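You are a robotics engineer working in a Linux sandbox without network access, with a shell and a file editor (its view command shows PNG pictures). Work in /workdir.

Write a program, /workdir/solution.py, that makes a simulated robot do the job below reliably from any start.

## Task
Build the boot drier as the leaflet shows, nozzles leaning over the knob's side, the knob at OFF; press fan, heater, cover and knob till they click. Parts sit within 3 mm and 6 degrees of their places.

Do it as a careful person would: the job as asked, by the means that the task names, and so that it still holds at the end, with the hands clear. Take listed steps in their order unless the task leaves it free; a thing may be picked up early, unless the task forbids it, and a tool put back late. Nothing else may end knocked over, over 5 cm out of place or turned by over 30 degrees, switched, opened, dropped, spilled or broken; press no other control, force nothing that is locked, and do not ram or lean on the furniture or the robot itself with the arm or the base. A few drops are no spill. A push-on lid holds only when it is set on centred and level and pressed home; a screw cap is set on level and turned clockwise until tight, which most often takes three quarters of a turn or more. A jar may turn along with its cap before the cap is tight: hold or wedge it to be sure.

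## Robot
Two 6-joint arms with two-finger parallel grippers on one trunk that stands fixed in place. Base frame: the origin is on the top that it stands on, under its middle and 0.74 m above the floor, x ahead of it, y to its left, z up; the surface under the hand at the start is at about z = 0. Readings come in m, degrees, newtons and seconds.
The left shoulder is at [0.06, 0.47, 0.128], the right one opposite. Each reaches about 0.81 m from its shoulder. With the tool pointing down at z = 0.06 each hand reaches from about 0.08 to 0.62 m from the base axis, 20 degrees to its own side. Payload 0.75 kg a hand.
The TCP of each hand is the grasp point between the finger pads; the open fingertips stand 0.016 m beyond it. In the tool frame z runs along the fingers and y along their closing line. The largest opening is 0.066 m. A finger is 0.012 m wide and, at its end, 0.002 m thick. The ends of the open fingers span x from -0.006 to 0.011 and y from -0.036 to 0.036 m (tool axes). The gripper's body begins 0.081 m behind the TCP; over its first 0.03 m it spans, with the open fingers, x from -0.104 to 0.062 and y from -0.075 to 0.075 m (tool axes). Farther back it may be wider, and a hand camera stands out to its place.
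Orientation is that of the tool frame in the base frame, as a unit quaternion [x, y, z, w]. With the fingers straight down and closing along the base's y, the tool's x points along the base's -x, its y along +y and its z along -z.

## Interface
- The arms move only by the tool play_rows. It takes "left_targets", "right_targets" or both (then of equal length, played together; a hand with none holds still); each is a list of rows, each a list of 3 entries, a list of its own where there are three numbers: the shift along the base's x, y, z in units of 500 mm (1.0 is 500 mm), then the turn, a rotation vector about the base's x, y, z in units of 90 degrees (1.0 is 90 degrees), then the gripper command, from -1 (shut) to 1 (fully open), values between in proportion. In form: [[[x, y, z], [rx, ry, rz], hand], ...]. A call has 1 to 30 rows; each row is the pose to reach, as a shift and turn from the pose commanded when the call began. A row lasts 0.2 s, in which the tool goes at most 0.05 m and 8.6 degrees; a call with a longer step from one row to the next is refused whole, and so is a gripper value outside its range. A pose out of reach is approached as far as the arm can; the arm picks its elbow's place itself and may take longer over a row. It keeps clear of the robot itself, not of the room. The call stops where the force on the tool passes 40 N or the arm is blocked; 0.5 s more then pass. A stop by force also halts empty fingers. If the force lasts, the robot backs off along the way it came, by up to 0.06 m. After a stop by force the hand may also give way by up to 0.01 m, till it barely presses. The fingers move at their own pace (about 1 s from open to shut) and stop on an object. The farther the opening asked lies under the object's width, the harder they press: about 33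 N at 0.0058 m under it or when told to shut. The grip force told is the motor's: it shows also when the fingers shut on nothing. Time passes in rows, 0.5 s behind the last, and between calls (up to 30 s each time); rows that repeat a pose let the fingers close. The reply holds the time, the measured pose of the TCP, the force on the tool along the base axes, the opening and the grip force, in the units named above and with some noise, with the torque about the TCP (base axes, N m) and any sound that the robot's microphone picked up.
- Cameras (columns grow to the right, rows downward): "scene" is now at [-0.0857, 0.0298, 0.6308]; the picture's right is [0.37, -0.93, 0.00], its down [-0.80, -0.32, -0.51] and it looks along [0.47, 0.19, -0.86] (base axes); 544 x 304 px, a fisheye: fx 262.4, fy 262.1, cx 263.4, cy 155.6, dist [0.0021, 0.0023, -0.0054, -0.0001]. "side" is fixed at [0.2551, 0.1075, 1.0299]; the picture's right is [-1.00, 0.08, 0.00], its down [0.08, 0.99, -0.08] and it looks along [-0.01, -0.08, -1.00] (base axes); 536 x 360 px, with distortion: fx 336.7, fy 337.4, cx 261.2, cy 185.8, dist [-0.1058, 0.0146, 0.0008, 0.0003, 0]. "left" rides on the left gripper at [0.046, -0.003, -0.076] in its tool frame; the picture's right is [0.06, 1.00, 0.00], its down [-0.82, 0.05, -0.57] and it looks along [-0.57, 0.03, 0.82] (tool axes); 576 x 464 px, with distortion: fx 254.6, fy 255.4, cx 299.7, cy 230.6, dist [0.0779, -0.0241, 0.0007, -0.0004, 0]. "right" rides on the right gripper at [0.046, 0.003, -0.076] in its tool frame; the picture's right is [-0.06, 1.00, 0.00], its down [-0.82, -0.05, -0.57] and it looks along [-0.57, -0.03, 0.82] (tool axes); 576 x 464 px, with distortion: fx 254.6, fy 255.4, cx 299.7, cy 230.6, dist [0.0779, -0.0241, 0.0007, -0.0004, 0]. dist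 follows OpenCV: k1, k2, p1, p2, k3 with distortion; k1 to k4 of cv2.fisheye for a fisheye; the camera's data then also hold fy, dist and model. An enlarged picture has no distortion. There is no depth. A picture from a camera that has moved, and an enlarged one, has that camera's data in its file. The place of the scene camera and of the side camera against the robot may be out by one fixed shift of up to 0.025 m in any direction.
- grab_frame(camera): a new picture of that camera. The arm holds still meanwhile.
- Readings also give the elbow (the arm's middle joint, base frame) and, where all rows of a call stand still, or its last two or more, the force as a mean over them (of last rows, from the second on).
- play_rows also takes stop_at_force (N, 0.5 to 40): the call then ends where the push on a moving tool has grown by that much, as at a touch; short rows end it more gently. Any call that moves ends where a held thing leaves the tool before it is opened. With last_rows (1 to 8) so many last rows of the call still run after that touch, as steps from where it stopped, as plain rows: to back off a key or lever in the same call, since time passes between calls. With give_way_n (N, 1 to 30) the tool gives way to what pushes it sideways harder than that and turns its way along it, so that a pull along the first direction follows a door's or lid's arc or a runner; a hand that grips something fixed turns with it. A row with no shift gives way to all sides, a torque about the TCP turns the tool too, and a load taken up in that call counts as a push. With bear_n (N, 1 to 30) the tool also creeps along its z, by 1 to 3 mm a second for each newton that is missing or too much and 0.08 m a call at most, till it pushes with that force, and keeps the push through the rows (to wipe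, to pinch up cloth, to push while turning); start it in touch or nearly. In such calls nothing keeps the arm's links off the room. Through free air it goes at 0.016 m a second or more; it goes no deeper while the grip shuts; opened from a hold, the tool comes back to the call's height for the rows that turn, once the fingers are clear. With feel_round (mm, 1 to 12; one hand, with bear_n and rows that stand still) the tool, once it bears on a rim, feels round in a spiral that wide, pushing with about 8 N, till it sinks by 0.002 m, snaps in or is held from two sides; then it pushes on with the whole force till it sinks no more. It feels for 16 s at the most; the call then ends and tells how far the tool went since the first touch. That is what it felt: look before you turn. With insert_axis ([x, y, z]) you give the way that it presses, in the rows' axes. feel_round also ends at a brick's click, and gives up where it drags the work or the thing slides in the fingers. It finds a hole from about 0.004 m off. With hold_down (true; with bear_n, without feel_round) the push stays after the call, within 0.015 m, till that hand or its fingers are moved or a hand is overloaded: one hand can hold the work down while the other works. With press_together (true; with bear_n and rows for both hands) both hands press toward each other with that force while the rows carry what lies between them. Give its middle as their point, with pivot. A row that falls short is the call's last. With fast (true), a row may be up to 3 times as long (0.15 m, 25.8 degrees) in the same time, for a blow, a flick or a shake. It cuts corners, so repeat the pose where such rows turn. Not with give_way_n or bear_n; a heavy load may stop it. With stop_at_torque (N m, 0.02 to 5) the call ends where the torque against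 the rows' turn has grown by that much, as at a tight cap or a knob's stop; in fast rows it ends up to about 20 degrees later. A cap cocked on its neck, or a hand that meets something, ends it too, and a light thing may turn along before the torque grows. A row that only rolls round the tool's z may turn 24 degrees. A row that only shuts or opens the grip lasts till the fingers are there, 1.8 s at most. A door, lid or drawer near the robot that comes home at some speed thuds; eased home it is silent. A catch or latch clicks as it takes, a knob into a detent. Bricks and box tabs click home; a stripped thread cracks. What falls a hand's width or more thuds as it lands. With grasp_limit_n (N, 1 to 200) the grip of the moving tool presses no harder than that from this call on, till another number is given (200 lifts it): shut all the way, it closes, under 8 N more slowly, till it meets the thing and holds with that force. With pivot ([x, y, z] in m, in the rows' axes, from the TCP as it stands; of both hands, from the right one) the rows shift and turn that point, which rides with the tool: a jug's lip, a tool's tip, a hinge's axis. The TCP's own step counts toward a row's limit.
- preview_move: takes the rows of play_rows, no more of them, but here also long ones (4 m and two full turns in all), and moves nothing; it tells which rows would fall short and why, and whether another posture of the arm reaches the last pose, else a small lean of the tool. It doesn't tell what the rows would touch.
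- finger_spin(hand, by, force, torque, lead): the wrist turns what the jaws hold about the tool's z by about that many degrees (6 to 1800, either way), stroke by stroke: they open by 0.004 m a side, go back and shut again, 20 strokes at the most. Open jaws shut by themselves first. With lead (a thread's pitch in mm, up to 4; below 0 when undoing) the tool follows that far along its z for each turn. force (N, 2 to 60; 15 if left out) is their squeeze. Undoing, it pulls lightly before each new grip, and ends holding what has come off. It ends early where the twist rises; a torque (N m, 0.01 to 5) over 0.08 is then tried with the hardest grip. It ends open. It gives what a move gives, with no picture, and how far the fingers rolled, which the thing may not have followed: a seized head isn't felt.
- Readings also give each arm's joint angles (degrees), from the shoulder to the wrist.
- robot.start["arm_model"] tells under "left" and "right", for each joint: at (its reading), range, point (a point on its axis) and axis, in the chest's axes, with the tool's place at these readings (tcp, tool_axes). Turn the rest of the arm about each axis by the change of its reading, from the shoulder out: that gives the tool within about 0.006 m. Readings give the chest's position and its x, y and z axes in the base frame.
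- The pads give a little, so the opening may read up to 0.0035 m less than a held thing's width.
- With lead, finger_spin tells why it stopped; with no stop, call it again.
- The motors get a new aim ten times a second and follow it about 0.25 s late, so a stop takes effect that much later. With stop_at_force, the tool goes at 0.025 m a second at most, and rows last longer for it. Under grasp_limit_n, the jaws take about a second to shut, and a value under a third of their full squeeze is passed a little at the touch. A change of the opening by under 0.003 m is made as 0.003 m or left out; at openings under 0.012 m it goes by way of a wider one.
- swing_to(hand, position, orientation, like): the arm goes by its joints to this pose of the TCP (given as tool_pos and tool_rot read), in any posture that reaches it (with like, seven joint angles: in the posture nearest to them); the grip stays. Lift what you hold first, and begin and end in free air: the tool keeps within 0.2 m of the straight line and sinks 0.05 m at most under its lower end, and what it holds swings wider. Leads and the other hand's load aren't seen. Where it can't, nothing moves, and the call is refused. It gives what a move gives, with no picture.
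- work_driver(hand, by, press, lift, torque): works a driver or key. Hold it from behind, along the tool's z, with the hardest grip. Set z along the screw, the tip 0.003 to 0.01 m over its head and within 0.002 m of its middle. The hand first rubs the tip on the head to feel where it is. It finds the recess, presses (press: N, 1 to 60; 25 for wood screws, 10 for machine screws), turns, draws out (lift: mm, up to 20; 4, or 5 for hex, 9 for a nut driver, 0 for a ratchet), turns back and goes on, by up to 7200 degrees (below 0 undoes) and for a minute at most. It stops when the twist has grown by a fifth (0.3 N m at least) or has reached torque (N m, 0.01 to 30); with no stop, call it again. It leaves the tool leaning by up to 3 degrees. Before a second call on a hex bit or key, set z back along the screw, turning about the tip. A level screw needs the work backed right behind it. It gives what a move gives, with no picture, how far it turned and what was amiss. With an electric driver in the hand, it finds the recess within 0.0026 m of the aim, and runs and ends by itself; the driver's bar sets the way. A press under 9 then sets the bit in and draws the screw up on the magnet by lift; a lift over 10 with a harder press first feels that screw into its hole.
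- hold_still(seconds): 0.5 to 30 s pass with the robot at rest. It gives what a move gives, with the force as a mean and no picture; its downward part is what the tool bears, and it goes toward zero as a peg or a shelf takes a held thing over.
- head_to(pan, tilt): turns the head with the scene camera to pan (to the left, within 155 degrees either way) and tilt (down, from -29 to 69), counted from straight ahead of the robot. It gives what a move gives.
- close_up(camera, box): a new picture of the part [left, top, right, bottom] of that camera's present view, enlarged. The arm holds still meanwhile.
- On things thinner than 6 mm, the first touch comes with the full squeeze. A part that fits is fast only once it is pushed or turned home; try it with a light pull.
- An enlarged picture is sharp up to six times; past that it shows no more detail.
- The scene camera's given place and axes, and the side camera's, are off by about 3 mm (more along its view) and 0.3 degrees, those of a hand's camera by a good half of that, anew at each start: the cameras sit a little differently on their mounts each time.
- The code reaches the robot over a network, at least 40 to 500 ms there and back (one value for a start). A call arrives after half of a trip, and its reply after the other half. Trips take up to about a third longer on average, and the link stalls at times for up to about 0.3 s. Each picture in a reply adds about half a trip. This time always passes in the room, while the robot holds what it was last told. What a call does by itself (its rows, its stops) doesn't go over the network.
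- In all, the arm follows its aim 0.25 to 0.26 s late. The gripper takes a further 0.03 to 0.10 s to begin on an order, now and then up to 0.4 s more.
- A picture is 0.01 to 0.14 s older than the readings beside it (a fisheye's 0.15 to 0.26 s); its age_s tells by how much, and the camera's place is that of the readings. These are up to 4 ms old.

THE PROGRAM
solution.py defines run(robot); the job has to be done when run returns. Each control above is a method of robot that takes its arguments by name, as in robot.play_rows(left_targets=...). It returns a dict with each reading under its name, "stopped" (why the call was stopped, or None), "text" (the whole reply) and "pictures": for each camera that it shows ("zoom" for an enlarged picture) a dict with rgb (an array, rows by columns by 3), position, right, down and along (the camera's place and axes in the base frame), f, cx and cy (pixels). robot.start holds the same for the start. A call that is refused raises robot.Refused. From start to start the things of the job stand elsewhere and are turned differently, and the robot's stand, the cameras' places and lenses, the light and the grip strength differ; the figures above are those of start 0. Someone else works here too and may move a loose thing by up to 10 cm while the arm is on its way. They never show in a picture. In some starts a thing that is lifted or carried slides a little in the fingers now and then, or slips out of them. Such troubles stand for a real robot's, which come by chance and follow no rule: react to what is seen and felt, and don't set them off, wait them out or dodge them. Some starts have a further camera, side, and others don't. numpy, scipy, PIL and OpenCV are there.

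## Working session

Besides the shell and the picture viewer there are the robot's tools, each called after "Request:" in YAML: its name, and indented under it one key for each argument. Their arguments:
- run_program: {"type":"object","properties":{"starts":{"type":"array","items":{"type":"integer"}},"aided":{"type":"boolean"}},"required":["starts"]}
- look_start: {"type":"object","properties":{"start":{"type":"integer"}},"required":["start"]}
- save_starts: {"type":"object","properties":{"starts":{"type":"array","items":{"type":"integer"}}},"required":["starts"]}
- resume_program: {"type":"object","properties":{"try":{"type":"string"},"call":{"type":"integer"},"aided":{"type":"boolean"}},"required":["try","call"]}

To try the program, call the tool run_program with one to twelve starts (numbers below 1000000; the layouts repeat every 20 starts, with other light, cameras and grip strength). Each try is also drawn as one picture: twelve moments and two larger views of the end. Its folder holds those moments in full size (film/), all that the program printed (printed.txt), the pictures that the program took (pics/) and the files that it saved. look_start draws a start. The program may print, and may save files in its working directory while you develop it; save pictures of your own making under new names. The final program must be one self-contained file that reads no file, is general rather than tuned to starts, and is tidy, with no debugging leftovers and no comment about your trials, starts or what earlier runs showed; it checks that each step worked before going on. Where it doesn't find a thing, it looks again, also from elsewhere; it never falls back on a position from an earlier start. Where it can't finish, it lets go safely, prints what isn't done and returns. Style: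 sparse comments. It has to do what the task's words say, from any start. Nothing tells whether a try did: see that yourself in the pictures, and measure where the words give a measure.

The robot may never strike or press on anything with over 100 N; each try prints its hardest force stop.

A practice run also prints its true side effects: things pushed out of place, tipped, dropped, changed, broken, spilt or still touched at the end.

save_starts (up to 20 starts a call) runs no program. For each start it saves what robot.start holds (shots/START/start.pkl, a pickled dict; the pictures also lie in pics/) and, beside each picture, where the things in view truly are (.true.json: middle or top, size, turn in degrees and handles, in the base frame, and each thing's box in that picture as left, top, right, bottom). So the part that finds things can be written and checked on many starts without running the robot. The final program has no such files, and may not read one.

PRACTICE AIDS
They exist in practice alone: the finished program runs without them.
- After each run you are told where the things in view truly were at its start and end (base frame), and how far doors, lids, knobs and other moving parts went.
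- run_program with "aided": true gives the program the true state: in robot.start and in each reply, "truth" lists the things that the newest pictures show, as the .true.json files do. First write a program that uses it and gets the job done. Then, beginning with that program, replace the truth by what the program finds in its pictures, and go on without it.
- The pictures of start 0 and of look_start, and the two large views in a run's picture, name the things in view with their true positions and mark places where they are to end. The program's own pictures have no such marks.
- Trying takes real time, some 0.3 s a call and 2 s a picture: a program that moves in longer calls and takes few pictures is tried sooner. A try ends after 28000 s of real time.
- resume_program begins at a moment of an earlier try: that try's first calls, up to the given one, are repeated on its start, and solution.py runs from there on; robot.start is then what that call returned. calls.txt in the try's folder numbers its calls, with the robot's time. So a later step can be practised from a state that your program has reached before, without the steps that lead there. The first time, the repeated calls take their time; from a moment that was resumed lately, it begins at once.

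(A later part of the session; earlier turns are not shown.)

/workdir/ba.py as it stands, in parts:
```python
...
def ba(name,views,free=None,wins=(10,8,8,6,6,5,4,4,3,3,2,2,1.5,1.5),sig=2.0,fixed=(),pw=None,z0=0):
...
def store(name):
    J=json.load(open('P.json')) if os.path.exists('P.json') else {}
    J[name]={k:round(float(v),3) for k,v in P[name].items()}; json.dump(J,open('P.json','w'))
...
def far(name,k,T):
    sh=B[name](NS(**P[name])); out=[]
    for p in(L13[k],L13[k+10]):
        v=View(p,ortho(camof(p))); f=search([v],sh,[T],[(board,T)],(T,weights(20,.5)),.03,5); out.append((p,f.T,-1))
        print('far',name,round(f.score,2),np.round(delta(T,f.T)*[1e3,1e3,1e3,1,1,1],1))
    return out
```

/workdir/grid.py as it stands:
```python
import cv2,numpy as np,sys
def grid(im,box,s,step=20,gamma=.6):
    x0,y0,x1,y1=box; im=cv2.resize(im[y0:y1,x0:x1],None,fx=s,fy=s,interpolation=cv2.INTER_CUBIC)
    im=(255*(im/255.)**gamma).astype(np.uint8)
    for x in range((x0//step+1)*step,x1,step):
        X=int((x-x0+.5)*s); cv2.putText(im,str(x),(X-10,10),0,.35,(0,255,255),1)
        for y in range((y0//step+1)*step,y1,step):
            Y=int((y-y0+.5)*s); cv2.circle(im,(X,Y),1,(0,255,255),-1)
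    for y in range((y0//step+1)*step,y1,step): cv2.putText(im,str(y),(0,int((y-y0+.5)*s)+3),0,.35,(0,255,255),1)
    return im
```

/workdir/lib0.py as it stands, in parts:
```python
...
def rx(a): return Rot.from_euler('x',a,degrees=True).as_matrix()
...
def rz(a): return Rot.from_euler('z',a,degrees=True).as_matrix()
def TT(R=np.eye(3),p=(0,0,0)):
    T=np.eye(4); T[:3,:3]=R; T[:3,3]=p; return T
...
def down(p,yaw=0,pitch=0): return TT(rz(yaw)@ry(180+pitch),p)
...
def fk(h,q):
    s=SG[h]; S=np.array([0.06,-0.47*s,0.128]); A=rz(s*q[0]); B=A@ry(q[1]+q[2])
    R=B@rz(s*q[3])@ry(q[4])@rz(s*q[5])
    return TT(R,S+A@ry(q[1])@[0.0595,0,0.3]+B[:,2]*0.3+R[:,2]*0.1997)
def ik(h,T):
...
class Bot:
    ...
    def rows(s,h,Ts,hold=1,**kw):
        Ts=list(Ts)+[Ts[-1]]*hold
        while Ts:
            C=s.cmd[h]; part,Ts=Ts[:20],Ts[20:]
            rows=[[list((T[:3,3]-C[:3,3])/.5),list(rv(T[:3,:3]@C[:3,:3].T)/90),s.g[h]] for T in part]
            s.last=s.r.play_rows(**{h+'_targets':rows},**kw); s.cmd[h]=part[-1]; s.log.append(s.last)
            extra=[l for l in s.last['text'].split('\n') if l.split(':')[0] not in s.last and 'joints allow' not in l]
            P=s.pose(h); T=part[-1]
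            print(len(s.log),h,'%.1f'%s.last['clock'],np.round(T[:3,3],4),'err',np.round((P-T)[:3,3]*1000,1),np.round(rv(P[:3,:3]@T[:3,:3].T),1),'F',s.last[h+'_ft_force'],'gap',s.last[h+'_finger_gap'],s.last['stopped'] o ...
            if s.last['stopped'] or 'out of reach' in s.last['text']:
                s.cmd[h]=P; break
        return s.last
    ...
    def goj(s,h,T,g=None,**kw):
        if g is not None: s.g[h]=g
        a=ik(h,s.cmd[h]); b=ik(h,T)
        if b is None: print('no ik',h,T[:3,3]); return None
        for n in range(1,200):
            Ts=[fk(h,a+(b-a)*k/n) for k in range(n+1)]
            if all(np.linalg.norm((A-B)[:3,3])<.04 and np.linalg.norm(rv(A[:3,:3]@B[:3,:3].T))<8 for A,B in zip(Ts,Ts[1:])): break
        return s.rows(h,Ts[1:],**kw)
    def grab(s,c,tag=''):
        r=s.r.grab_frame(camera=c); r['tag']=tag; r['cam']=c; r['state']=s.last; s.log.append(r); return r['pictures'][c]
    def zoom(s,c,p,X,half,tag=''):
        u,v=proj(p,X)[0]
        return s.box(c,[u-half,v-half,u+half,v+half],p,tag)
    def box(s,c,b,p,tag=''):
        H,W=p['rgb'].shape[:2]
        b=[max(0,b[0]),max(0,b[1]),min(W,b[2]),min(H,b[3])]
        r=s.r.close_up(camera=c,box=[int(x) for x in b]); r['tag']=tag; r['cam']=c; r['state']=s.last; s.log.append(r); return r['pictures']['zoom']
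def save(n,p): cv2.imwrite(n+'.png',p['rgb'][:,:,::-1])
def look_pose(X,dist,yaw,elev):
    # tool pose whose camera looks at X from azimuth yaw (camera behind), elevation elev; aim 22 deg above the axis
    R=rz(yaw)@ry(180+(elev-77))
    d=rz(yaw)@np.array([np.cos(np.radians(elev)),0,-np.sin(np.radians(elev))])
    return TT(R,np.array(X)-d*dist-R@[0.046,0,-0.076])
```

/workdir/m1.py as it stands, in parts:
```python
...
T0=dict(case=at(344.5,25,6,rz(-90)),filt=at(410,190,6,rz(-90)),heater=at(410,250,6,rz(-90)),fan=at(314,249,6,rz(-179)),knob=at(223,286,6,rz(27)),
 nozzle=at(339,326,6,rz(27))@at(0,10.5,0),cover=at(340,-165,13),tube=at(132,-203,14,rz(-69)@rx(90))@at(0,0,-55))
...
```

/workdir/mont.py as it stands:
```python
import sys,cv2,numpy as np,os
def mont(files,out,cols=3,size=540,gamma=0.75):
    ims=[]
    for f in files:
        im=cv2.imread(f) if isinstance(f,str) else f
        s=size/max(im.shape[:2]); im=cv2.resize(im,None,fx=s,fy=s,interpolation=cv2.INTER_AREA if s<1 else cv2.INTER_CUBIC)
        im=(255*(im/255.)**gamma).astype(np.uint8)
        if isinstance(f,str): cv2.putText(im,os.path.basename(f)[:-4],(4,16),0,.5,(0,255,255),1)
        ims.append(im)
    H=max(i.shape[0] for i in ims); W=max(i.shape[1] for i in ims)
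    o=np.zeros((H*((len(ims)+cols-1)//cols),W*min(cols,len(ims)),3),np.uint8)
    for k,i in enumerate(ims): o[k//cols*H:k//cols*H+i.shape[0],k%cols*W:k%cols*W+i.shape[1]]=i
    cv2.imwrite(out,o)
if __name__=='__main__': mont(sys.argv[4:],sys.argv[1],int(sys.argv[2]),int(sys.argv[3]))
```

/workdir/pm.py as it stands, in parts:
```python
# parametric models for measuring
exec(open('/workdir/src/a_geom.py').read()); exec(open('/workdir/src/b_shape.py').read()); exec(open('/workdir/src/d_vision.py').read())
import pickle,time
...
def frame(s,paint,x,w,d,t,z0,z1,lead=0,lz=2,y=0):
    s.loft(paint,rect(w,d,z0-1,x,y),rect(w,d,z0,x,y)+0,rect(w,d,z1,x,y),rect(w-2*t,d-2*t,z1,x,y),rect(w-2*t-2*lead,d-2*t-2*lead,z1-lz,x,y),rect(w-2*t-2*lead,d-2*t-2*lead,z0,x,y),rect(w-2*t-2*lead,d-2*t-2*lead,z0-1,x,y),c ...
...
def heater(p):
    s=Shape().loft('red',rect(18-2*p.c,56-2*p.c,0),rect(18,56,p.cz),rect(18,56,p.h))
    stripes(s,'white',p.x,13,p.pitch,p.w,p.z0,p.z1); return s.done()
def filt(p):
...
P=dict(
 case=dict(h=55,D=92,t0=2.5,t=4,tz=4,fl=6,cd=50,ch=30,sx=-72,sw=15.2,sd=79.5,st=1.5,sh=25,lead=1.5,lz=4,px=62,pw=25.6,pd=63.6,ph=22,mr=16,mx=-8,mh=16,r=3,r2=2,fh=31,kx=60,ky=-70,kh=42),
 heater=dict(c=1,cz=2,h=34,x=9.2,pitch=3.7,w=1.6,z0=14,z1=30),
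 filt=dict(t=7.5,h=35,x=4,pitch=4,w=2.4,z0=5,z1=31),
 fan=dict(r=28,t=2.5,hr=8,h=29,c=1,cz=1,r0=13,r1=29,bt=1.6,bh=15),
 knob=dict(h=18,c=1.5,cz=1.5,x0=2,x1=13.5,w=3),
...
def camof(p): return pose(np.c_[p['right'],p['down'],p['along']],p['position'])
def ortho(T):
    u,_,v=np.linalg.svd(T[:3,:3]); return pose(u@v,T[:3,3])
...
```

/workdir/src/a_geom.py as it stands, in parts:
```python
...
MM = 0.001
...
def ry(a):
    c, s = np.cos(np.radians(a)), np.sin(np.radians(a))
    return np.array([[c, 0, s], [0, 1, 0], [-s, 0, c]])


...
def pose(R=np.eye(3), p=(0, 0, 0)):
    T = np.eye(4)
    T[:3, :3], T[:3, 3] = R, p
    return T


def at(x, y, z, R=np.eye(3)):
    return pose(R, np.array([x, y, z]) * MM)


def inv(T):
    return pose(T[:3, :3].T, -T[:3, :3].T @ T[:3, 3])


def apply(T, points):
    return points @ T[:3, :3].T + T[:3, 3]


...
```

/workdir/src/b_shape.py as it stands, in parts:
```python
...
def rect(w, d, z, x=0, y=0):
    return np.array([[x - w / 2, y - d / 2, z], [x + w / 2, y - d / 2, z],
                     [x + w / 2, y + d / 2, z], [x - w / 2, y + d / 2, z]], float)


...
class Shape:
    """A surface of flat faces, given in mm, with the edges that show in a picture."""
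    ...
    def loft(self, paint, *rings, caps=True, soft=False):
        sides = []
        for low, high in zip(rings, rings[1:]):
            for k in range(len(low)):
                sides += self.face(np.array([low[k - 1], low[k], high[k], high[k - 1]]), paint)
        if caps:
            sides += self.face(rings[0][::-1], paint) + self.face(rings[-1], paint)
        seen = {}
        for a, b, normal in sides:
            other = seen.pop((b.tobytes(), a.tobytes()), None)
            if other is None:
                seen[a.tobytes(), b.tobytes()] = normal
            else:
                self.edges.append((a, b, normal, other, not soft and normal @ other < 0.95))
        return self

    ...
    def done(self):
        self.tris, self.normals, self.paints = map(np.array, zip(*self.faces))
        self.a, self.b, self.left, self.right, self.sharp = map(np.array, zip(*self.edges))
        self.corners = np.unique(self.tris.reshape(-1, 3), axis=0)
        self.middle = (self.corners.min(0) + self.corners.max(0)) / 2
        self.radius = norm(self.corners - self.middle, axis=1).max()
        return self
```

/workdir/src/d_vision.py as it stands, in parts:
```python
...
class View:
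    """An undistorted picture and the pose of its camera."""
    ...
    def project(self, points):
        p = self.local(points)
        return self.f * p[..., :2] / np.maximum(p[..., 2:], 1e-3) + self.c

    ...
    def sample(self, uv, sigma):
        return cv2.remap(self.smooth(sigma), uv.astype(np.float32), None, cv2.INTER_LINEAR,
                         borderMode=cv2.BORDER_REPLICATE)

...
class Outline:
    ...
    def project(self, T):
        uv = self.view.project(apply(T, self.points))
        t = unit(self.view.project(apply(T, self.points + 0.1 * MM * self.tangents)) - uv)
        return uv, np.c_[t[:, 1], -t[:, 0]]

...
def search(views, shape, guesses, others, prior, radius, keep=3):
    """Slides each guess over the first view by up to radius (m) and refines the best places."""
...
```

View /workdir/v/a.png

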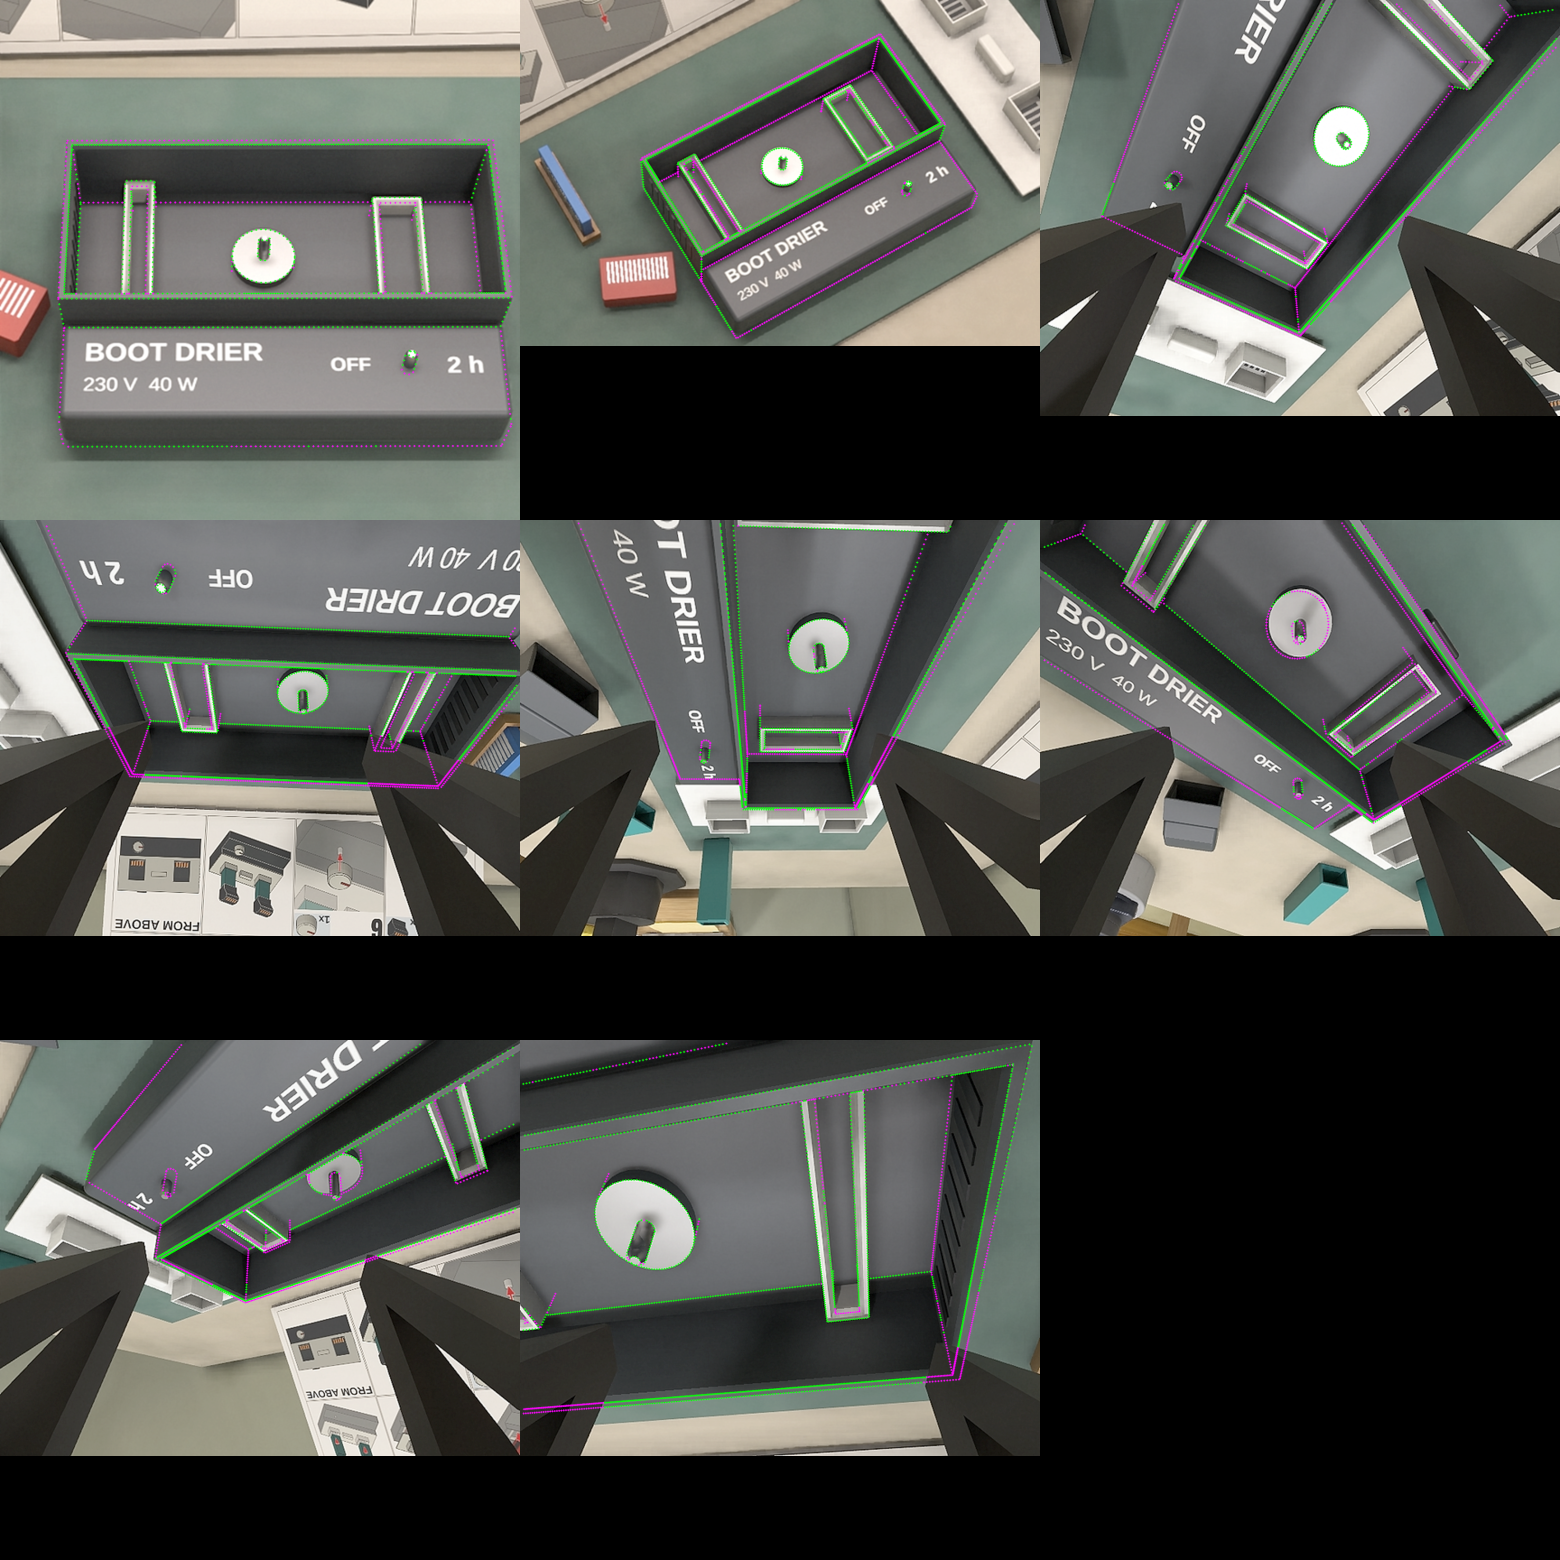

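```bash
cd /workdir; python3 - <<'EOF'
import cv2,numpy as np
from grid import grid
from mont import mont
R='runs/004_start10/'
print(cv2.imread(R+'029_slot.png').shape)
a=[grid(cv2.imread(R+'029_slot.png'),(260,190,470,400),2.6),grid(cv2.imread(R+'029_slot.png'),(310,0,520,210),2.6),grid(cv2.imread(R+'037_pocket.png'),(200,100,410,310),2.6),
grid(cv2.imread(R+'033_motor.png'),(120,205,330,415),2.6),grid(cv2.imread(R+'025_slot.png'),(300,90,510,300),2.6),grid(cv2.imread(R+'037_pocket.png'),(220,205,430,415),2.6)]
mont(a,'v/b.png',3,546,1)
EOF
```

```text
(461, 576, 3)
```

View /workdir/v/b.png

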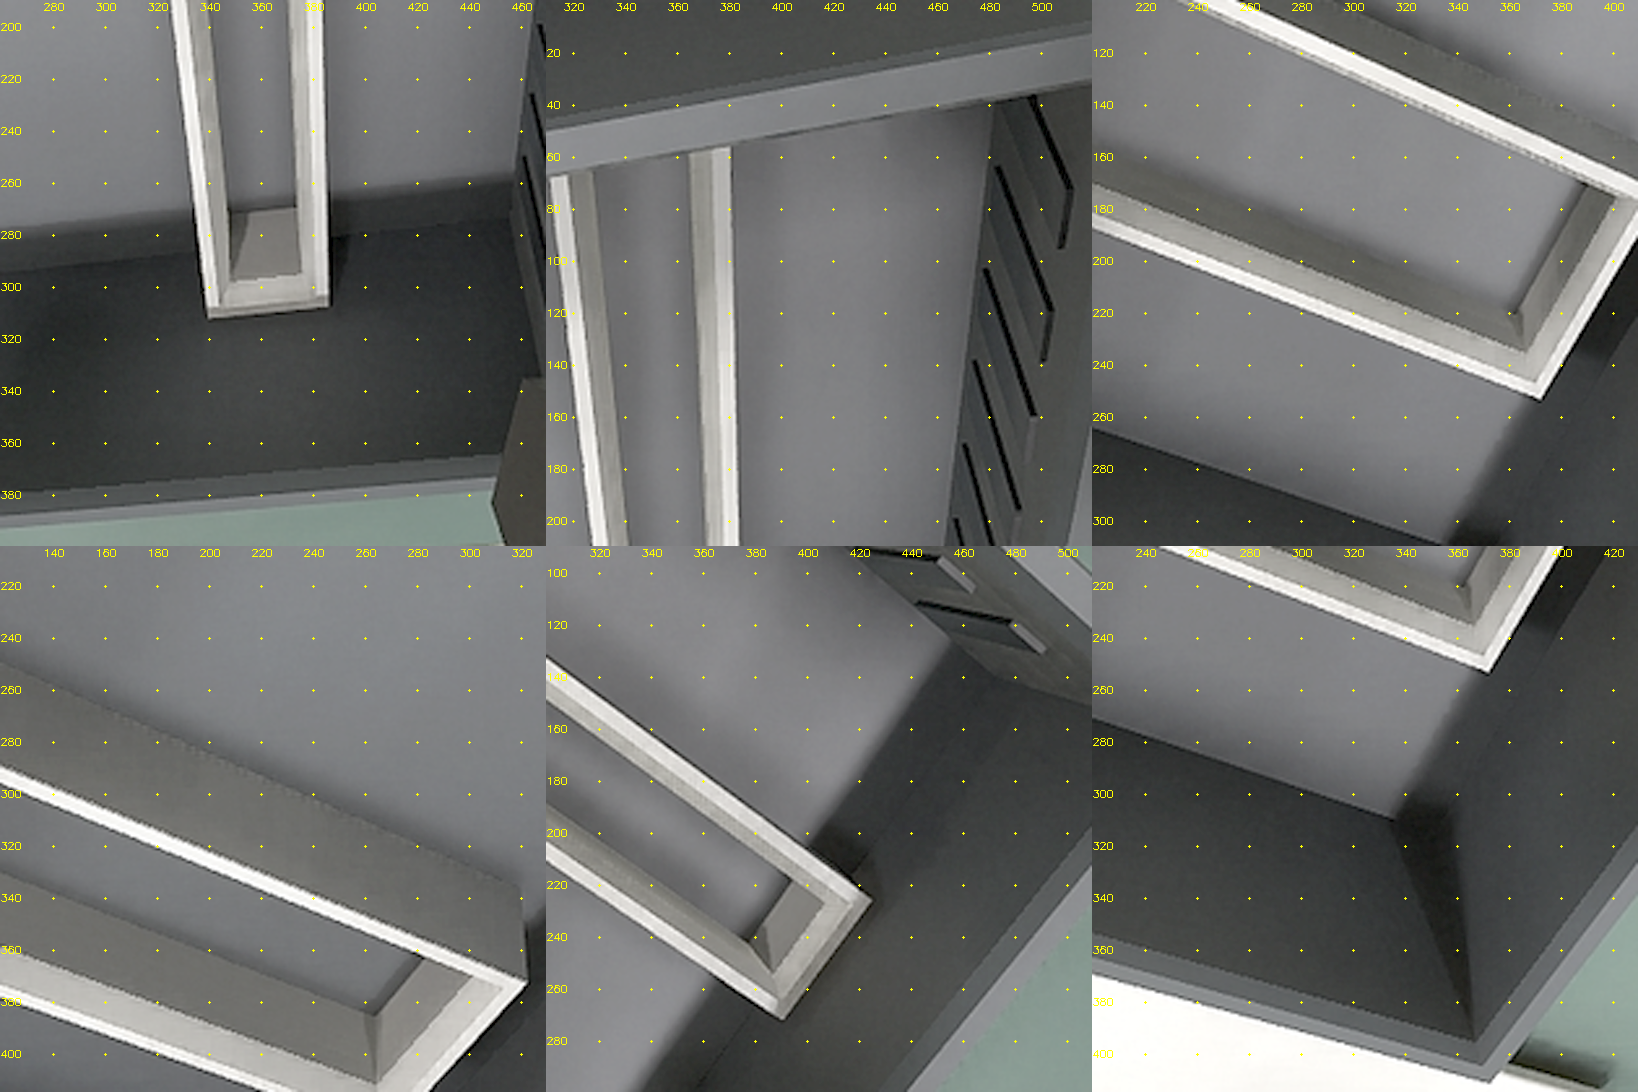

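```bash
cd /workdir; python3 - <<'EOF'
s=open('src/b_shape.py').read()
s=s.replace("""            else:
                self.edges.append""","""            elif np.cross(normal, other) @ (b - a) > 1e-9:
                self.edges.append""")
open('src/b_shape.py','w').write(s)
import json
J=json.load(open('P.json')); J['case'].update(D=92,t0=2.5,t=4,tz=3,fl=10,cd=52,ch=28,st=1.7,lead=1.5,lz=4,sh=28,ph=24,mh=18,fh=35,kh=43,kx=60,ky=-70,r2=1.7); json.dump(J,open('P.json','w'))
EOF
python3 m1.py case; cat > m2.py <<'EOF'
from ba import *
V=far('case',0,at(294.5,-25,6,rz(-90)))
H=pickle.load(open('v/views_case.pkl','rb'))
W,ims=ba('case',V+[H[i] for i in(0,1,2,3,4,5,6,7,8)],wins=(5,5,4,4,3,3,3,2,2,2,1.5,1.5),sig=1,fixed=["h",'fl'])
store('case'); mont(ims[2:],'v/a.png',3,576); pickle.dump(W,open('v/W_case.pkl','wb'))
EOF
python3 m2.py
```

```text
case 5 0.6 901 [-11.7  12.7   0.7   0.4   5.7  -0.2] 0.14
case 9 0.62 838 [-6.5 19.8 -8.4  1.7  4.9  1.7] 0.12
case 13 0.54 1331 [-7.8  7.7  1.1 -1.2  5.   0.6] 0.13
case 17 0.54 811 [-9.7  9.7  6.9 -1.   5.  -0.5] 0.12
case 21 0.59 679 [  3.7  25.9 -13.3   1.7   3.2   2.9] 0.11
case 25 0.6 1340 [-8.6  9.9  3.  -0.4  5.6  1. ] 0.14
case 29 0.61 1507 [-2.1 16.3 -5.9  0.8  4.8  2.4] 0.19
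case 33 0.62 640 [-3.4 14.5 -3.6  0.4  4.8  1.7] 0.11
case 37 0.52 1096 [-6.7 13.8 -0.3  0.5  5.1  0.3] 0.16
case 41 0.38 320 [-7.1 -7.6 -9.   1.3  8.6  0.6] 0.08
case 45 0.5 311 [ 17.9  22.9 -15.8   0.3  -0.8   0.7] 0.08
far case 0.63 [ -9.4 -11.5  -5.4   0.    0.    0.2]
far case 0.57 [-12.6 -16.5  -6.3  -0.2   0.1  -0. ]
case D=91.61(0.05) t0=2.44(0.01) t=3.67(0.02) tz=2.38(0.03) cd=53.31(0.10) ch=27.35(0.09) sx=-72.23(0.02) sw=15.23(0.02) sd=79.42(0.10) st=1.56(0.02) sh=27.90(0.10) lead=1.48(0.02) lz=3.02(0.05) px=62.14(0.05) pw=25.28(0.03) pd=63.38(0.05) ph=24.03(0.07) mr=16.15(0.01) mx=-8.01(0.04) mh=17.88(0.05) r=3.06(0.02) r2=1.56(0.05) fh=34.94(0.11) kx=60.15(0.15) ky=-70.19(0.12) kh=43.85(0.25)
0.60 0.53 0.65 0.65 0.58 0.64 0.60 0.68 0.64 0.78 0.67 
```

```bash
cd /workdir; python3 m1.py heater filt fan knob cover tube nozzle; python3 - <<'EOF'
import cv2
im=cv2.imread('/workdir/v/a.png'); print(im.shape)
cv2.imwrite('/workdir/v/a.png',cv2.resize(im,None,fx=.85,fy=.85,interpolation=cv2.INTER_AREA))
EOF
```

```text
heater 59 0.46 1116 [-5.  -2.2  4.6 -2.2  4.2  0.9] 0.12
heater 64 0.39 982 [-10.6  11.5  -2.9  -1.1   5.1   3.3] 0.11
filt 49 0.31 1187 [ -6.7  -9.8   5.2 -11.6   0.9   3.6] 0.1
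filt 54 0.32 978 [-8.8 19.1 -6.1  4.5  4.9  2.4] 0.1
fan 68 0.37 585 [-12.5   6.7   9.3  -0.9   4.8   2.4] 0.09
fan 72 0.39 471 [ 1.4 24.5 -8.4  1.4  2.9  4.7] 0.09
knob 76 0.65 562 [-12.2   9.5  -0.6   3.7   2.2   3. ] 0.19
knob 80 0.76 327 [ 9.8 30.3 -7.3  2.8  1.7  4.5] 0.16
cover 119 0.57 1310 [ 1.9  9.4  0.2  1.6 -1.9 -1.9] 0.11
cover 123 0.51 1123 [-0.3  6.3  9.1  0.7 -1.2 -2. ] 0.11
cover 127 0.53 771 [-4.4 13.7  3.   1.2 -1.  -0.9] 0.12
cover 131 0.46 1481 [-0.8  6.   4.9  0.5 -2.  -2.4] 0.13
tube 135 0.43 421 [-10.8  11.8  -0.5   3.5   3.1  -0.9] 0.16
tube 139 0.67 361 [-2.6  9.8  1.   3.4 -0.1 -2.2] 0.13
tube 143 0.82 504 [ 4.7  1.6  1.7  0.8 -0.8 -3.2] 0.16
nozzle 84 0.4 536 [-9.  24.3 -6.   1.8  1.9  5.4] 0.09
nozzle 88 0.61 599 [-10.7  -8.2   5.5  -3.6   3.6   1. ] 0.1
nozzle 92 0.45 570 [  0.5 -12.   12.3  -2.7   2.5   0.9] 0.1
nozzle 97 0.46 544 [-13.8   3.6   7.3   0.2   6.1   2. ] 0.11
(1920, 1920, 3)
```

View /workdir/v/a.png

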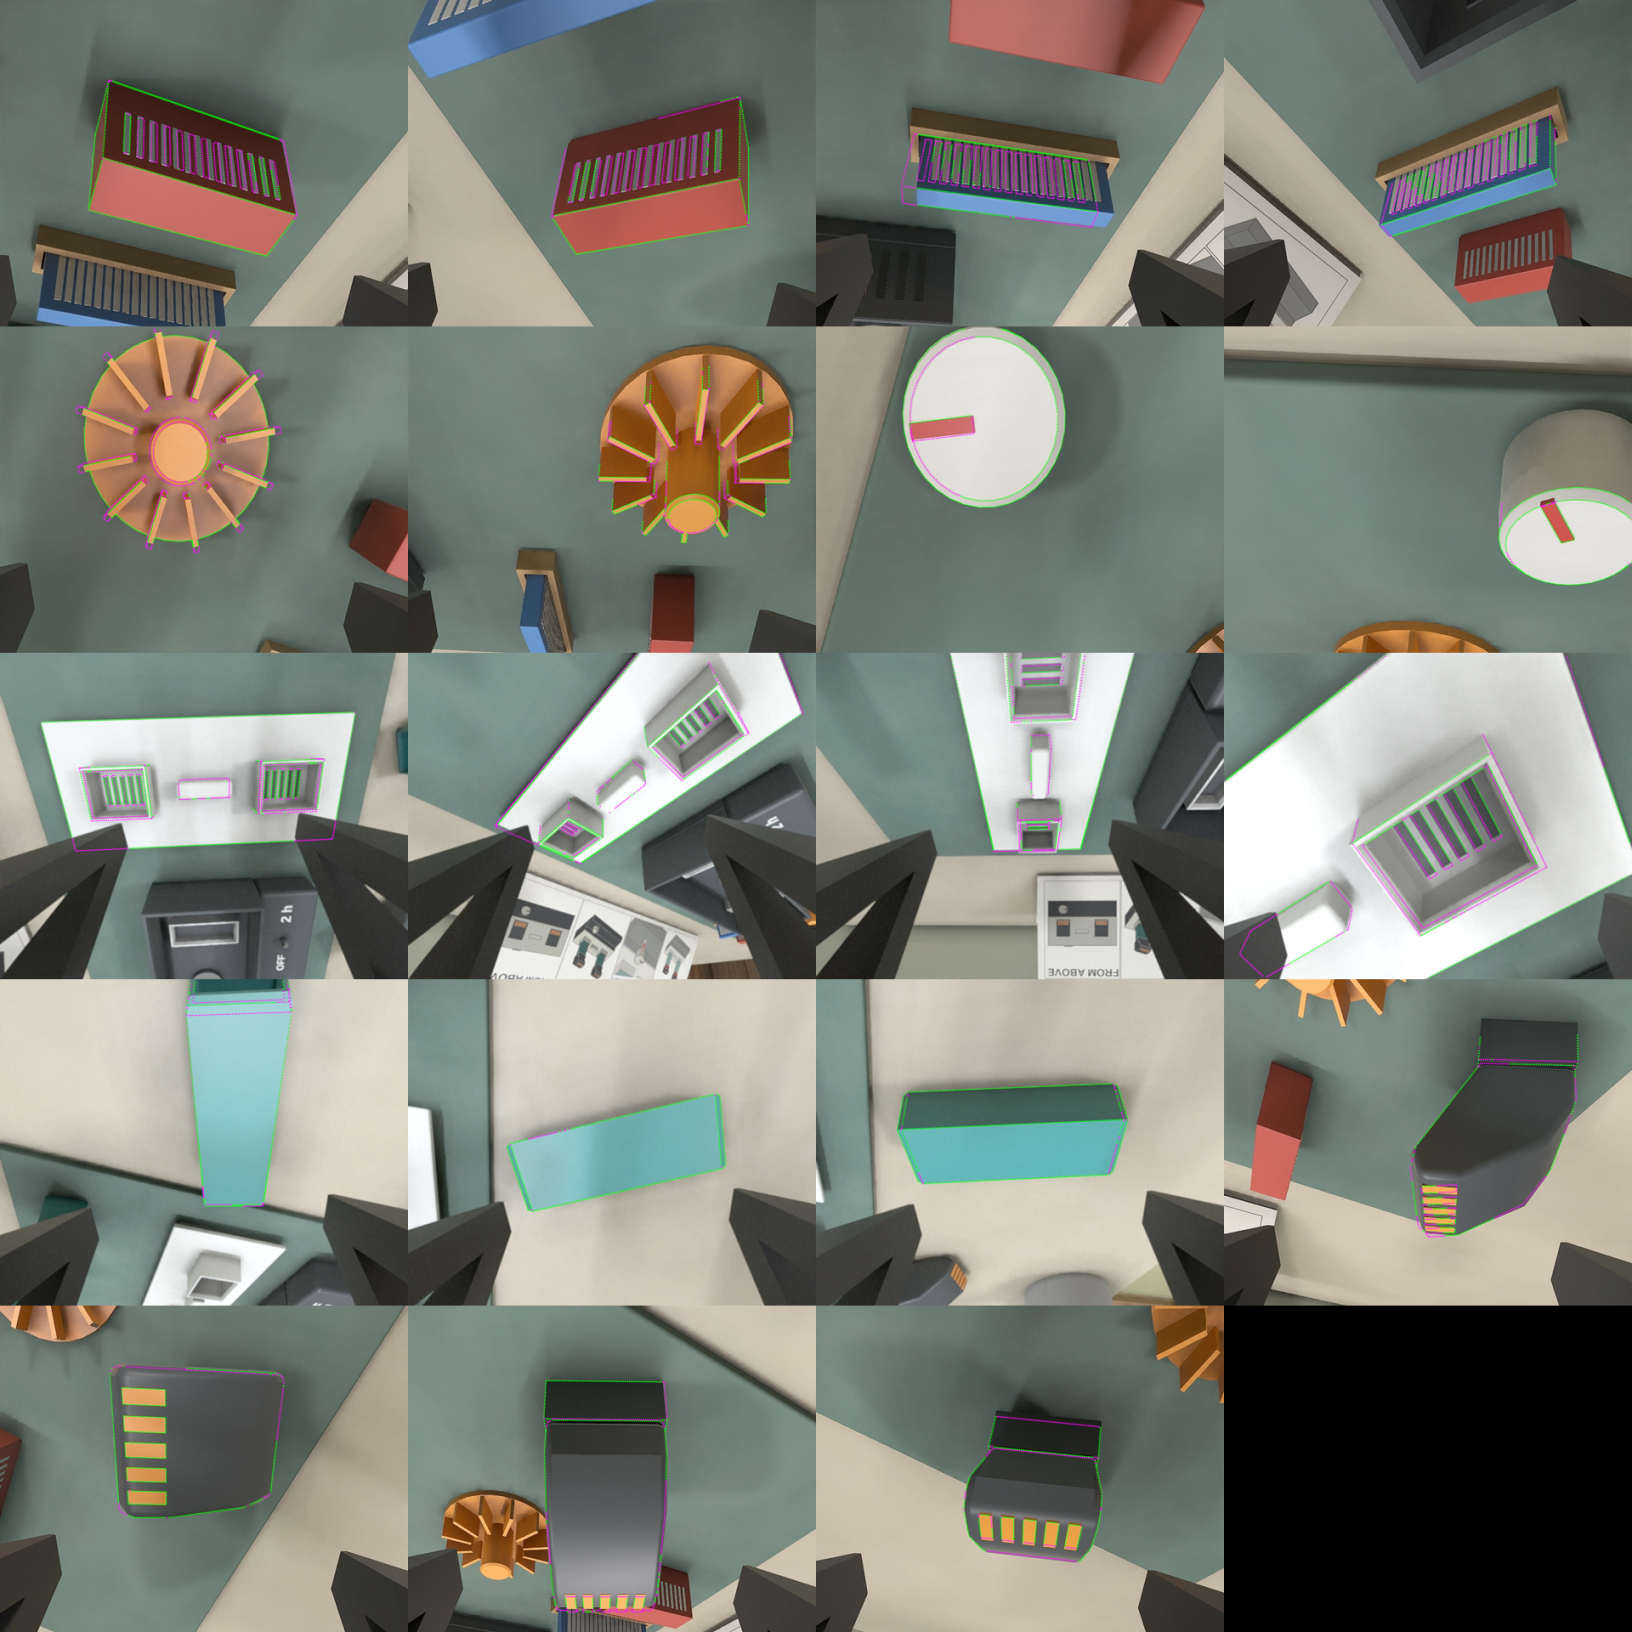

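```bash
cd /workdir; sed -i "s/stripes(s,'white',p.x,13/stripes(s,'white',p.x,14/; s/pitch=3.7/pitch=3.4/" pm.py; cat > m4.py <<'EOF'
from ba import *
V=pickle.load(open('v/views_heater.pkl','rb'))
W,ims=ba('heater',V+far('heater',7,at(272,125,15,rz(-173+90)@rz(0)@ry(90))@at(0,0,-17))[:0],wins=(4,4,3,3,2,2,1.5,1.5),sig=1,fixed=['h']); store('heater'); pickle.dump(W,open('v/W_heater.pkl','wb'))
V=pickle.load(open('v/views_filt.pkl','rb'))
sh=Shape().loft('blue',rect(8,72,8),rect(8,72,35)).done()
stand=Shape(); frame(stand,'wood',0,15,80,2.5,0,9); stand.done()
for p,T,k in V:
    v=View(p,ortho(camof(p))); T0=at(410,190,6,rz(-90)); f=search([v],sh,[T0@pose(rz(a)) for a in(-4,0,4)],[],None,.025,5)
    sg=np.sign(apply(inv(f.T),v.camera[:3,3])[0]); y=np.arange(-36,36,.1)
    uv=v.project(apply(f.T,np.c_[np.full(len(y),4*sg),y,np.full(len(y),22)]*MM)); c=v.sample(uv[None],1.)[0]; m=c[:,0]/c[:,2]>.8
    print(f.score,np.round(y[np.flatnonzero(np.diff(m.astype(int)))],1))
for name,k,T,kw in[('fan',6,at(167,155,6,rz(-5)),dict(fixed=['r'])),('knob',9,None,{}),('cover',8,at(290,-215,13),dict(z0=-7,fixed=['t'])),('tube',4,at(274,-300,6,rz(-10)),{}),('nozzle',3,at(341,277,6,rz(134))@at(0,10.5,0),dict(fixed=['w']))]:
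    if name=='fan': P[name]['r']=29; P[name]['r1']=28.5
    V=pickle.load(open(f'v/views_{name}.pkl','rb'))
    if name=='tube': V=V[1:]
    if T is not None: V+=far(name,k,T)
    if name=='nozzle': V+=far(name,5,at(178,-314,6,rz(85))@at(0,10.5,0))
    W,im=ba(name,V,wins=(8,8,6,6,5,4,4,3,3,2,2,1.5,1.5),sig=1.5,**kw); store(name); ims+=im; pickle.dump(W,open(f'v/W_{name}.pkl','wb'))
mont(ims,'v/a.png',5,380)
EOF
python3 m1.py heater >/dev/null; python3 m4.py
```

```text
far heater 0.03 [ 3.   6.   6.4  0.  -0.  -0. ]
far heater 0.0 [0. 0. 0. 0. 0. 0.]
heater c=0.38(0.07) cz=0.57(0.09) x=9.45(0.05) pitch=3.41(0.00) w=1.54(0.01) z0=13.20(0.08) z1=30.76(0.08)
0.84 0.85 
0.6306935109202411 [-35.9 -31.6 -28.8 -28.  -25.3 -24.4 -21.7 -20.8 -18.1 -17.2 -14.6 -13.7
 -11.  -10.1  -7.4  -6.6  -3.8  -3.   -0.3   0.6   3.3   4.1   6.9   7.6
  10.4  11.2  14.   14.7  17.5  18.3  21.1  21.9  24.6  25.4  28.2  28.9
  31.8]
0.6454931899442542 [-31.3 -28.7 -27.8 -25.1 -24.2 -21.6 -20.6 -18.  -17.  -14.4 -13.5 -10.9
  -9.9  -7.3  -6.3  -3.7  -2.8  -0.1   0.8   3.4   4.4   7.    7.9  10.5
  11.4  14.1  15.   17.7  18.5  21.2  22.   24.9  25.6  28.4  29.1  31.8]
far fan 0.39 [-11.6 -12.4  -2.2   0.1  -0.4   0.3]
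far fan 0.35 [-14.5 -15.4  -2.   -0.2  -0.2   0.1]
fan t=2.95(0.06) hr=8.02(0.03) h=29.00(0.10) c=0.98(0.04) cz=1.08(0.09) r0=13.97(0.03) r1=28.49(0.03) bt=1.70(0.02) bh=14.97(0.07)
0.49 0.58 0.42 0.39 
knob h=19.54(0.12) c=1.52(0.03) cz=1.58(0.05) x0=1.71(0.08) x1=13.67(0.07) w=2.81(0.03)
0.78 0.69 
far cover 0.53 [ -9.2 -11.5  -3.6   0.5   0.1   0.1]
far cover 0.45 [-14.6 -15.2  -0.   -0.3   0.1  -0.1]
cover x=59.99(0.03) w=42.94(0.06) d=34.85(0.06) st=1.44(0.03) h=25.83(0.10) lead=1.52(0.03) lz=3.32(0.08) vw=3.58(0.02) vd=19.96(0.10) vp=6.00(0.01) vz=3.88(0.09) hw=35.80(0.28) hd=11.82(0.13) hh=20.09(0.40)
0.68 0.67 0.69 0.72 0.68 0.66 
far tube 0.57 [ -9.7 -11.6  -4.8   0.4   0.3   0.2]
far tube 0.59 [-14.4 -15.9  -5.5   0.4   0.4  -0.1]
tube c=1.21(0.04) cz=2.36(0.06) t=3.01(0.04)
0.60 0.83 0.60 0.59 
far nozzle 0.47 [-15.4 -14.    2.3   0.1   0.1   0.7]
far nozzle 0.49 [-10.  -17.  -11.2  -0.9  -0.6   0.7]
far nozzle 0.41 [ -8.9 -12.2  -4.6   0.2  -0.5   0. ]
far nozzle 0.44 [-13.2 -17.6  -6.6  -0.   -0.5   0. ]
nozzle d=35.01(0.10) h=21.30(0.10) y0=-0.77(0.09) ya=17.71(0.18) za=35.15(0.50) yb=8.33(0.32) zb=51.58(0.26) yc=-19.58(0.47) zc=67.93(0.28) yd=-32.81(0.23) zd=68.02(0.25) ye=-37.56(0.20) ze=58.71(0.62) yf=-36.74(0.45) zf=55.77(0.86) bw=42.74(0.09) b=3.05(0.13) sw=4.14(0.02) sp=7.01(0.02) s0=-32.69(0.16) s1=-20.53(0.15) sz0=68.18(0.17) sz1=68.09(0.15)
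0.66 0.70 0.56 0.68 0.57 0.56 0.61 0.60 
```

```bash
cd /workdir; sed -i "s/s.cmd\[h\]=part\[-1\]; s.log.append(s.last)/s.cmd[h]=part[-1]; s.last['cmd']=part[-1]; s.last['hand']=h; s.log.append(s.last)/" lib0.py; cat lib0.py > solution.py; cat >> solution.py <<'EOF'
def run(robot):
    t0=time.time(); rng=np.random.default_rng(0)
    b=Bot(robot)
    b.goj('right',down([0.25,-0.45,0.28]))
    robot.head_to(pan=15,tilt=45)
    z=np.array([0.3,-0.95,0]); z/=np.linalg.norm(z); P=np.array([.25,.05,.35]); los=P-[-.06,0,.65]; los-=z*(los@z); los/=np.linalg.norm(los)
    for g in(1,-1):
      for roll in((0,90) if g>0 else (90,0)):
        x=los if roll==0 else np.cross(z,los)
        T=TT(np.c_[x,np.cross(z,x),z],P)
        if ik('left',T) is None: T=T@TT(rz(180))
        b.goj('left',T,g=g,hold=5)
        p=b.grab('scene'); save('g_%d_%d_a'%(g,roll),b.zoom('scene',p,P-z*.04,40,'grip')); 
        if g>0: save('g_%d_%d_b'%(g,roll),b.zoom('scene',p,P-z*.12,105,'grip'))
        if roll==0: save('g_%d_hand'%g,b.box('left',[0,0,576,464],robot.start['pictures']['left'],'griphand'))
    c=np.array([.335,.025,.04])
    for h,s in(('left',-1),('right',1)):
        b.goj(h,down([.3,-.15*s,.22]),g=1)
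        n=0
        while n<16:
            P=look_pose(c+rng.uniform(-1,1,3)*[.03,.05,0],rng.uniform(.19,.26),s*60+rng.uniform(-150,150),rng.uniform(50,95))
            P=P@TT(rx(rng.uniform(-20,20)))
            q=ik(h,P)
            if q is None or q[2]<30 or P[2,3]<.12 or (P[:3,3]-P[:3,2]*.2)[0]>.42: continue
            b.goj(h,P); b.box(h,[0,0,576,464],robot.start['pictures'][h],'cal'); n+=1
            if n%4==0:
                for sg in(1,-1):
                    b.goj(h,fk(h,q+sg*np.array([3,-3,-3,4,4,4]))); b.goj(h,P); b.box(h,[0,0,576,464],robot.start['pictures'][h],'cal')
        P=down([.3,-.08*s,.14],s*50); b.goj(h,P); q=ik(h,P)
        for k in list(range(1,9))+list(range(7,-9,-1))+list(range(-7,1)):
            b.rows(h,[fk(h,q+k*.25*np.array([1,1,1,2,2,2]))],hold=0)['tag']='step'
        for k in range(3):
            b.rows(h,[b.cmd[h]],hold=9)['tag']='step'
        b.goj(h,down([.25,-.45*s,.28]))
    print(time.time()-t0)
    pickle.dump(b.log,open('log.pkl','wb'))
EOF
```

```text
(no output)
```

Request:
run_program:
  starts: [6]

```text
start 6: the program ran to its end; ended at 259 s after 211 calls; force stops 0; side effects: none; picture: runs/005_start6/film.png
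truly, at the start (base frame, m): drier case middle [0.32, 0.025, 0.034], turned -90.0 degrees; air filter middle [0.41, 0.19, 0.024], turned -90.0 degrees; air tube middle [0.43, -0.28, 0.061], turned -90.0 degrees; toe nozzle middle [0.295, 0.327, 0.04], turned -89.0 degrees; air tube middle [0.367, -0.266, 0.061], turned 123.0 degrees; toe nozzle middle [0.224, -0.26, 0.04], turned 32.0 degrees; fan wheel middle [0.273, 0.191, 0.021], turned -24.0 degrees; heater block middle [0.426, 0.248, 0.015], turned -176.0 degrees; drier cover middle [0.38, -0.155, 0.022], turned 5.0 degrees; timer knob middle [0.22, 0.27, 0.015], turned -65.0 degrees; drier kit board middle [0.34, 0.025, 0.008], turned -90.0 degrees; drier leaflet middle [0.615, -0.001, 0.133], turned -89.0 degrees
truly, at the end (base frame, m): drier case middle [0.32, 0.025, 0.034], turned -90.0 degrees; air filter middle [0.41, 0.19, 0.024], turned -90.0 degrees; air tube middle [0.43, -0.28, 0.061], turned -90.0 degrees; toe nozzle middle [0.295, 0.327, 0.04], turned -89.0 degrees; air tube middle [0.367, -0.266, 0.061], turned 123.0 degrees; toe nozzle middle [0.224, -0.26, 0.04], turned 32.0 degrees; fan wheel middle [0.273, 0.191, 0.021], turned -24.0 degrees; heater block middle [0.426, 0.248, 0.015], turned -176.0 degrees; drier cover middle [0.38, -0.155, 0.022], turned 5.0 degrees; timer knob middle [0.22, 0.27, 0.015], turned -65.0 degrees
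1.6 -0.4] F [0.7, 1.9, -0.7] gap 0.0659  
189 right 233.2 [ 0.2954 -0.0804  0.1367] err [ -4.2  -3.  -11.3] [-1.4  1.5 -0.2] F [0.3, 0.6, -1.4] gap 0.0659  
190 right 234.0 [ 0.3  -0.08  0.14] err [ -4.3  -3.1 -11.6] [-1.5  1.7  0.1] F [0.9, 1.2, -1.2] gap 0.0659  
191 right 234.9 [ 0.3046 -0.0796  0.1433] err [ -4.   -1.8 -11.6] [-1.4  1.6 -0.3] F [0.6, 0.9, -2.6] gap 0.0659  
192 right 235.8 [ 0.3092 -0.0793  0.1467] err [ -4.1  -1.8 -11.9] [-1.3  1.7 -0.1] F [2.3, 2.3, -1.8] gap 0.0659  
193 right 236.7 [ 0.3138 -0.079   0.1502] err [ -3.3  -0.5 -10.7] [-0.8  1.3  0.1] F [2.2, 3.9, -0.4] gap 0.0659  
194 right 237.5 [ 0.3184 -0.0788  0.1538] err [ -4.1  -2.1 -13.6] [-1.4  1.7 -0.3] F [-0.5, 0.1, -1.6] gap 0.0659  
195 right 238.3 [ 0.323  -0.0786  0.1574] err [ -3.3  -2.6 -14.2] [-1.5  2.   0. ] F [0.3, 0.7, -1.6] gap 0.0659  
196 right 239.1 [ 0.3275 -0.0785  0.1611] err [ -3.6  -1.6 -13.5] [-1.2  1.7  0. ] F [1.1, 2.1, -0.5] gap 0.0659  
197 right 239.9 [ 0.332  -0.0784  0.1648] err [ -3.   -1.4 -13.3] [-1.2  1.9 -0.3] F [0.6, -0.4, -1.9] gap 0.0659  
198 right 240.7 [ 0.3365 -0.0784  0.1687] err [ -3.4  -0.6 -12.9] [-1.3  1.9  0.2] F [1.2, 2.5, -1.4] gap 0.0659  
199 right 241.5 [ 0.332  -0.0784  0.1648] err [ 0.3 -0.  -8. ] [-0.4  1.   0.3] F [1.8, 2.6, -1.6] gap 0.0659  
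200 right 242.2 [ 0.3275 -0.0785  0.1611] err [ 1.8 -0.9 -5.1] [-0.2  0.8  0.2] F [2.3, 3.6, 0.5] gap 0.0659  
201 right 243.1 [ 0.323  -0.0786  0.1574] err [ 2.3 -1.7 -2.6] [-0.1  0.4 -0. ] F [2.5, 2.2, 0.3] gap 0.0659  
202 right 243.8 [ 0.3184 -0.0788  0.1538] err [ 2.2 -1.2  0.1] [ 0.2  0.2 -0.2] F [0.1, 0.6, 0.7] gap 0.0659  
203 right 244.6 [ 0.3138 -0.079   0.1502] err [ 2.2 -1.1  1.1] [0.5 0.2 0.1] F [1.4, 0.2, 1.3] gap 0.0659  
204 right 245.5 [ 0.3092 -0.0793  0.1467] err [ 2.6 -1.4  2.9] [ 0.6 -0.  -0.1] F [0.9, 1.0, 0.8] gap 0.0659  
205 right 246.3 [ 0.3046 -0.0796  0.1433] err [ 2.9 -1.1  2.9] [0.6 0.3 0.1] F [0.0, -0.3, 0.7] gap 0.0659  
206 right 247.1 [ 0.3  -0.08  0.14] err [ 1.8 -1.   3.2] [ 0.6  0.1 -0. ] F [-0.1, -0.9, 1.6] gap 0.0659  
207 right 249.7 [ 0.3  -0.08  0.14] err [ 1.5 -1.5  2.3] [0.5 0.2 0.1] F [0.1, -0.3, 0.5] gap 0.0659  
208 right 252.3 [ 0.3  -0.08  0.14] err [ 1.3 -1.6  1.8] [0.4 0.3 0.1] F [-0.9, -1.4, 0.6] gap 0.0659  
209 right 254.9 [ 0.3  -0.08  0.14] err [ 1.1 -1.6  1.4] [0.3 0.4 0.1] F [-1.4, -1.0, 0.6] gap 0.0659  
210 right 258.5 [ 0.25 -0.45  0.28] err [0.9 0.7 4.4] [ 0.6 -0.1 -0. ] F [2.3, 0.8, 1.9] gap 0.0659  
173.47368550300598
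```

```bash
cd /workdir; R=runs/005_start6; python3 mont.py v/a.png 3 560 $R/g_1_0_a.png $R/g_1_90_a.png $R/g_-1_0_a.png $R/g_1_0_b.png $R/g_1_90_b.png $R/g_-1_90_a.png $R/g_1_hand.png $R/g_-1_hand.png
```

```text
(no output)
```

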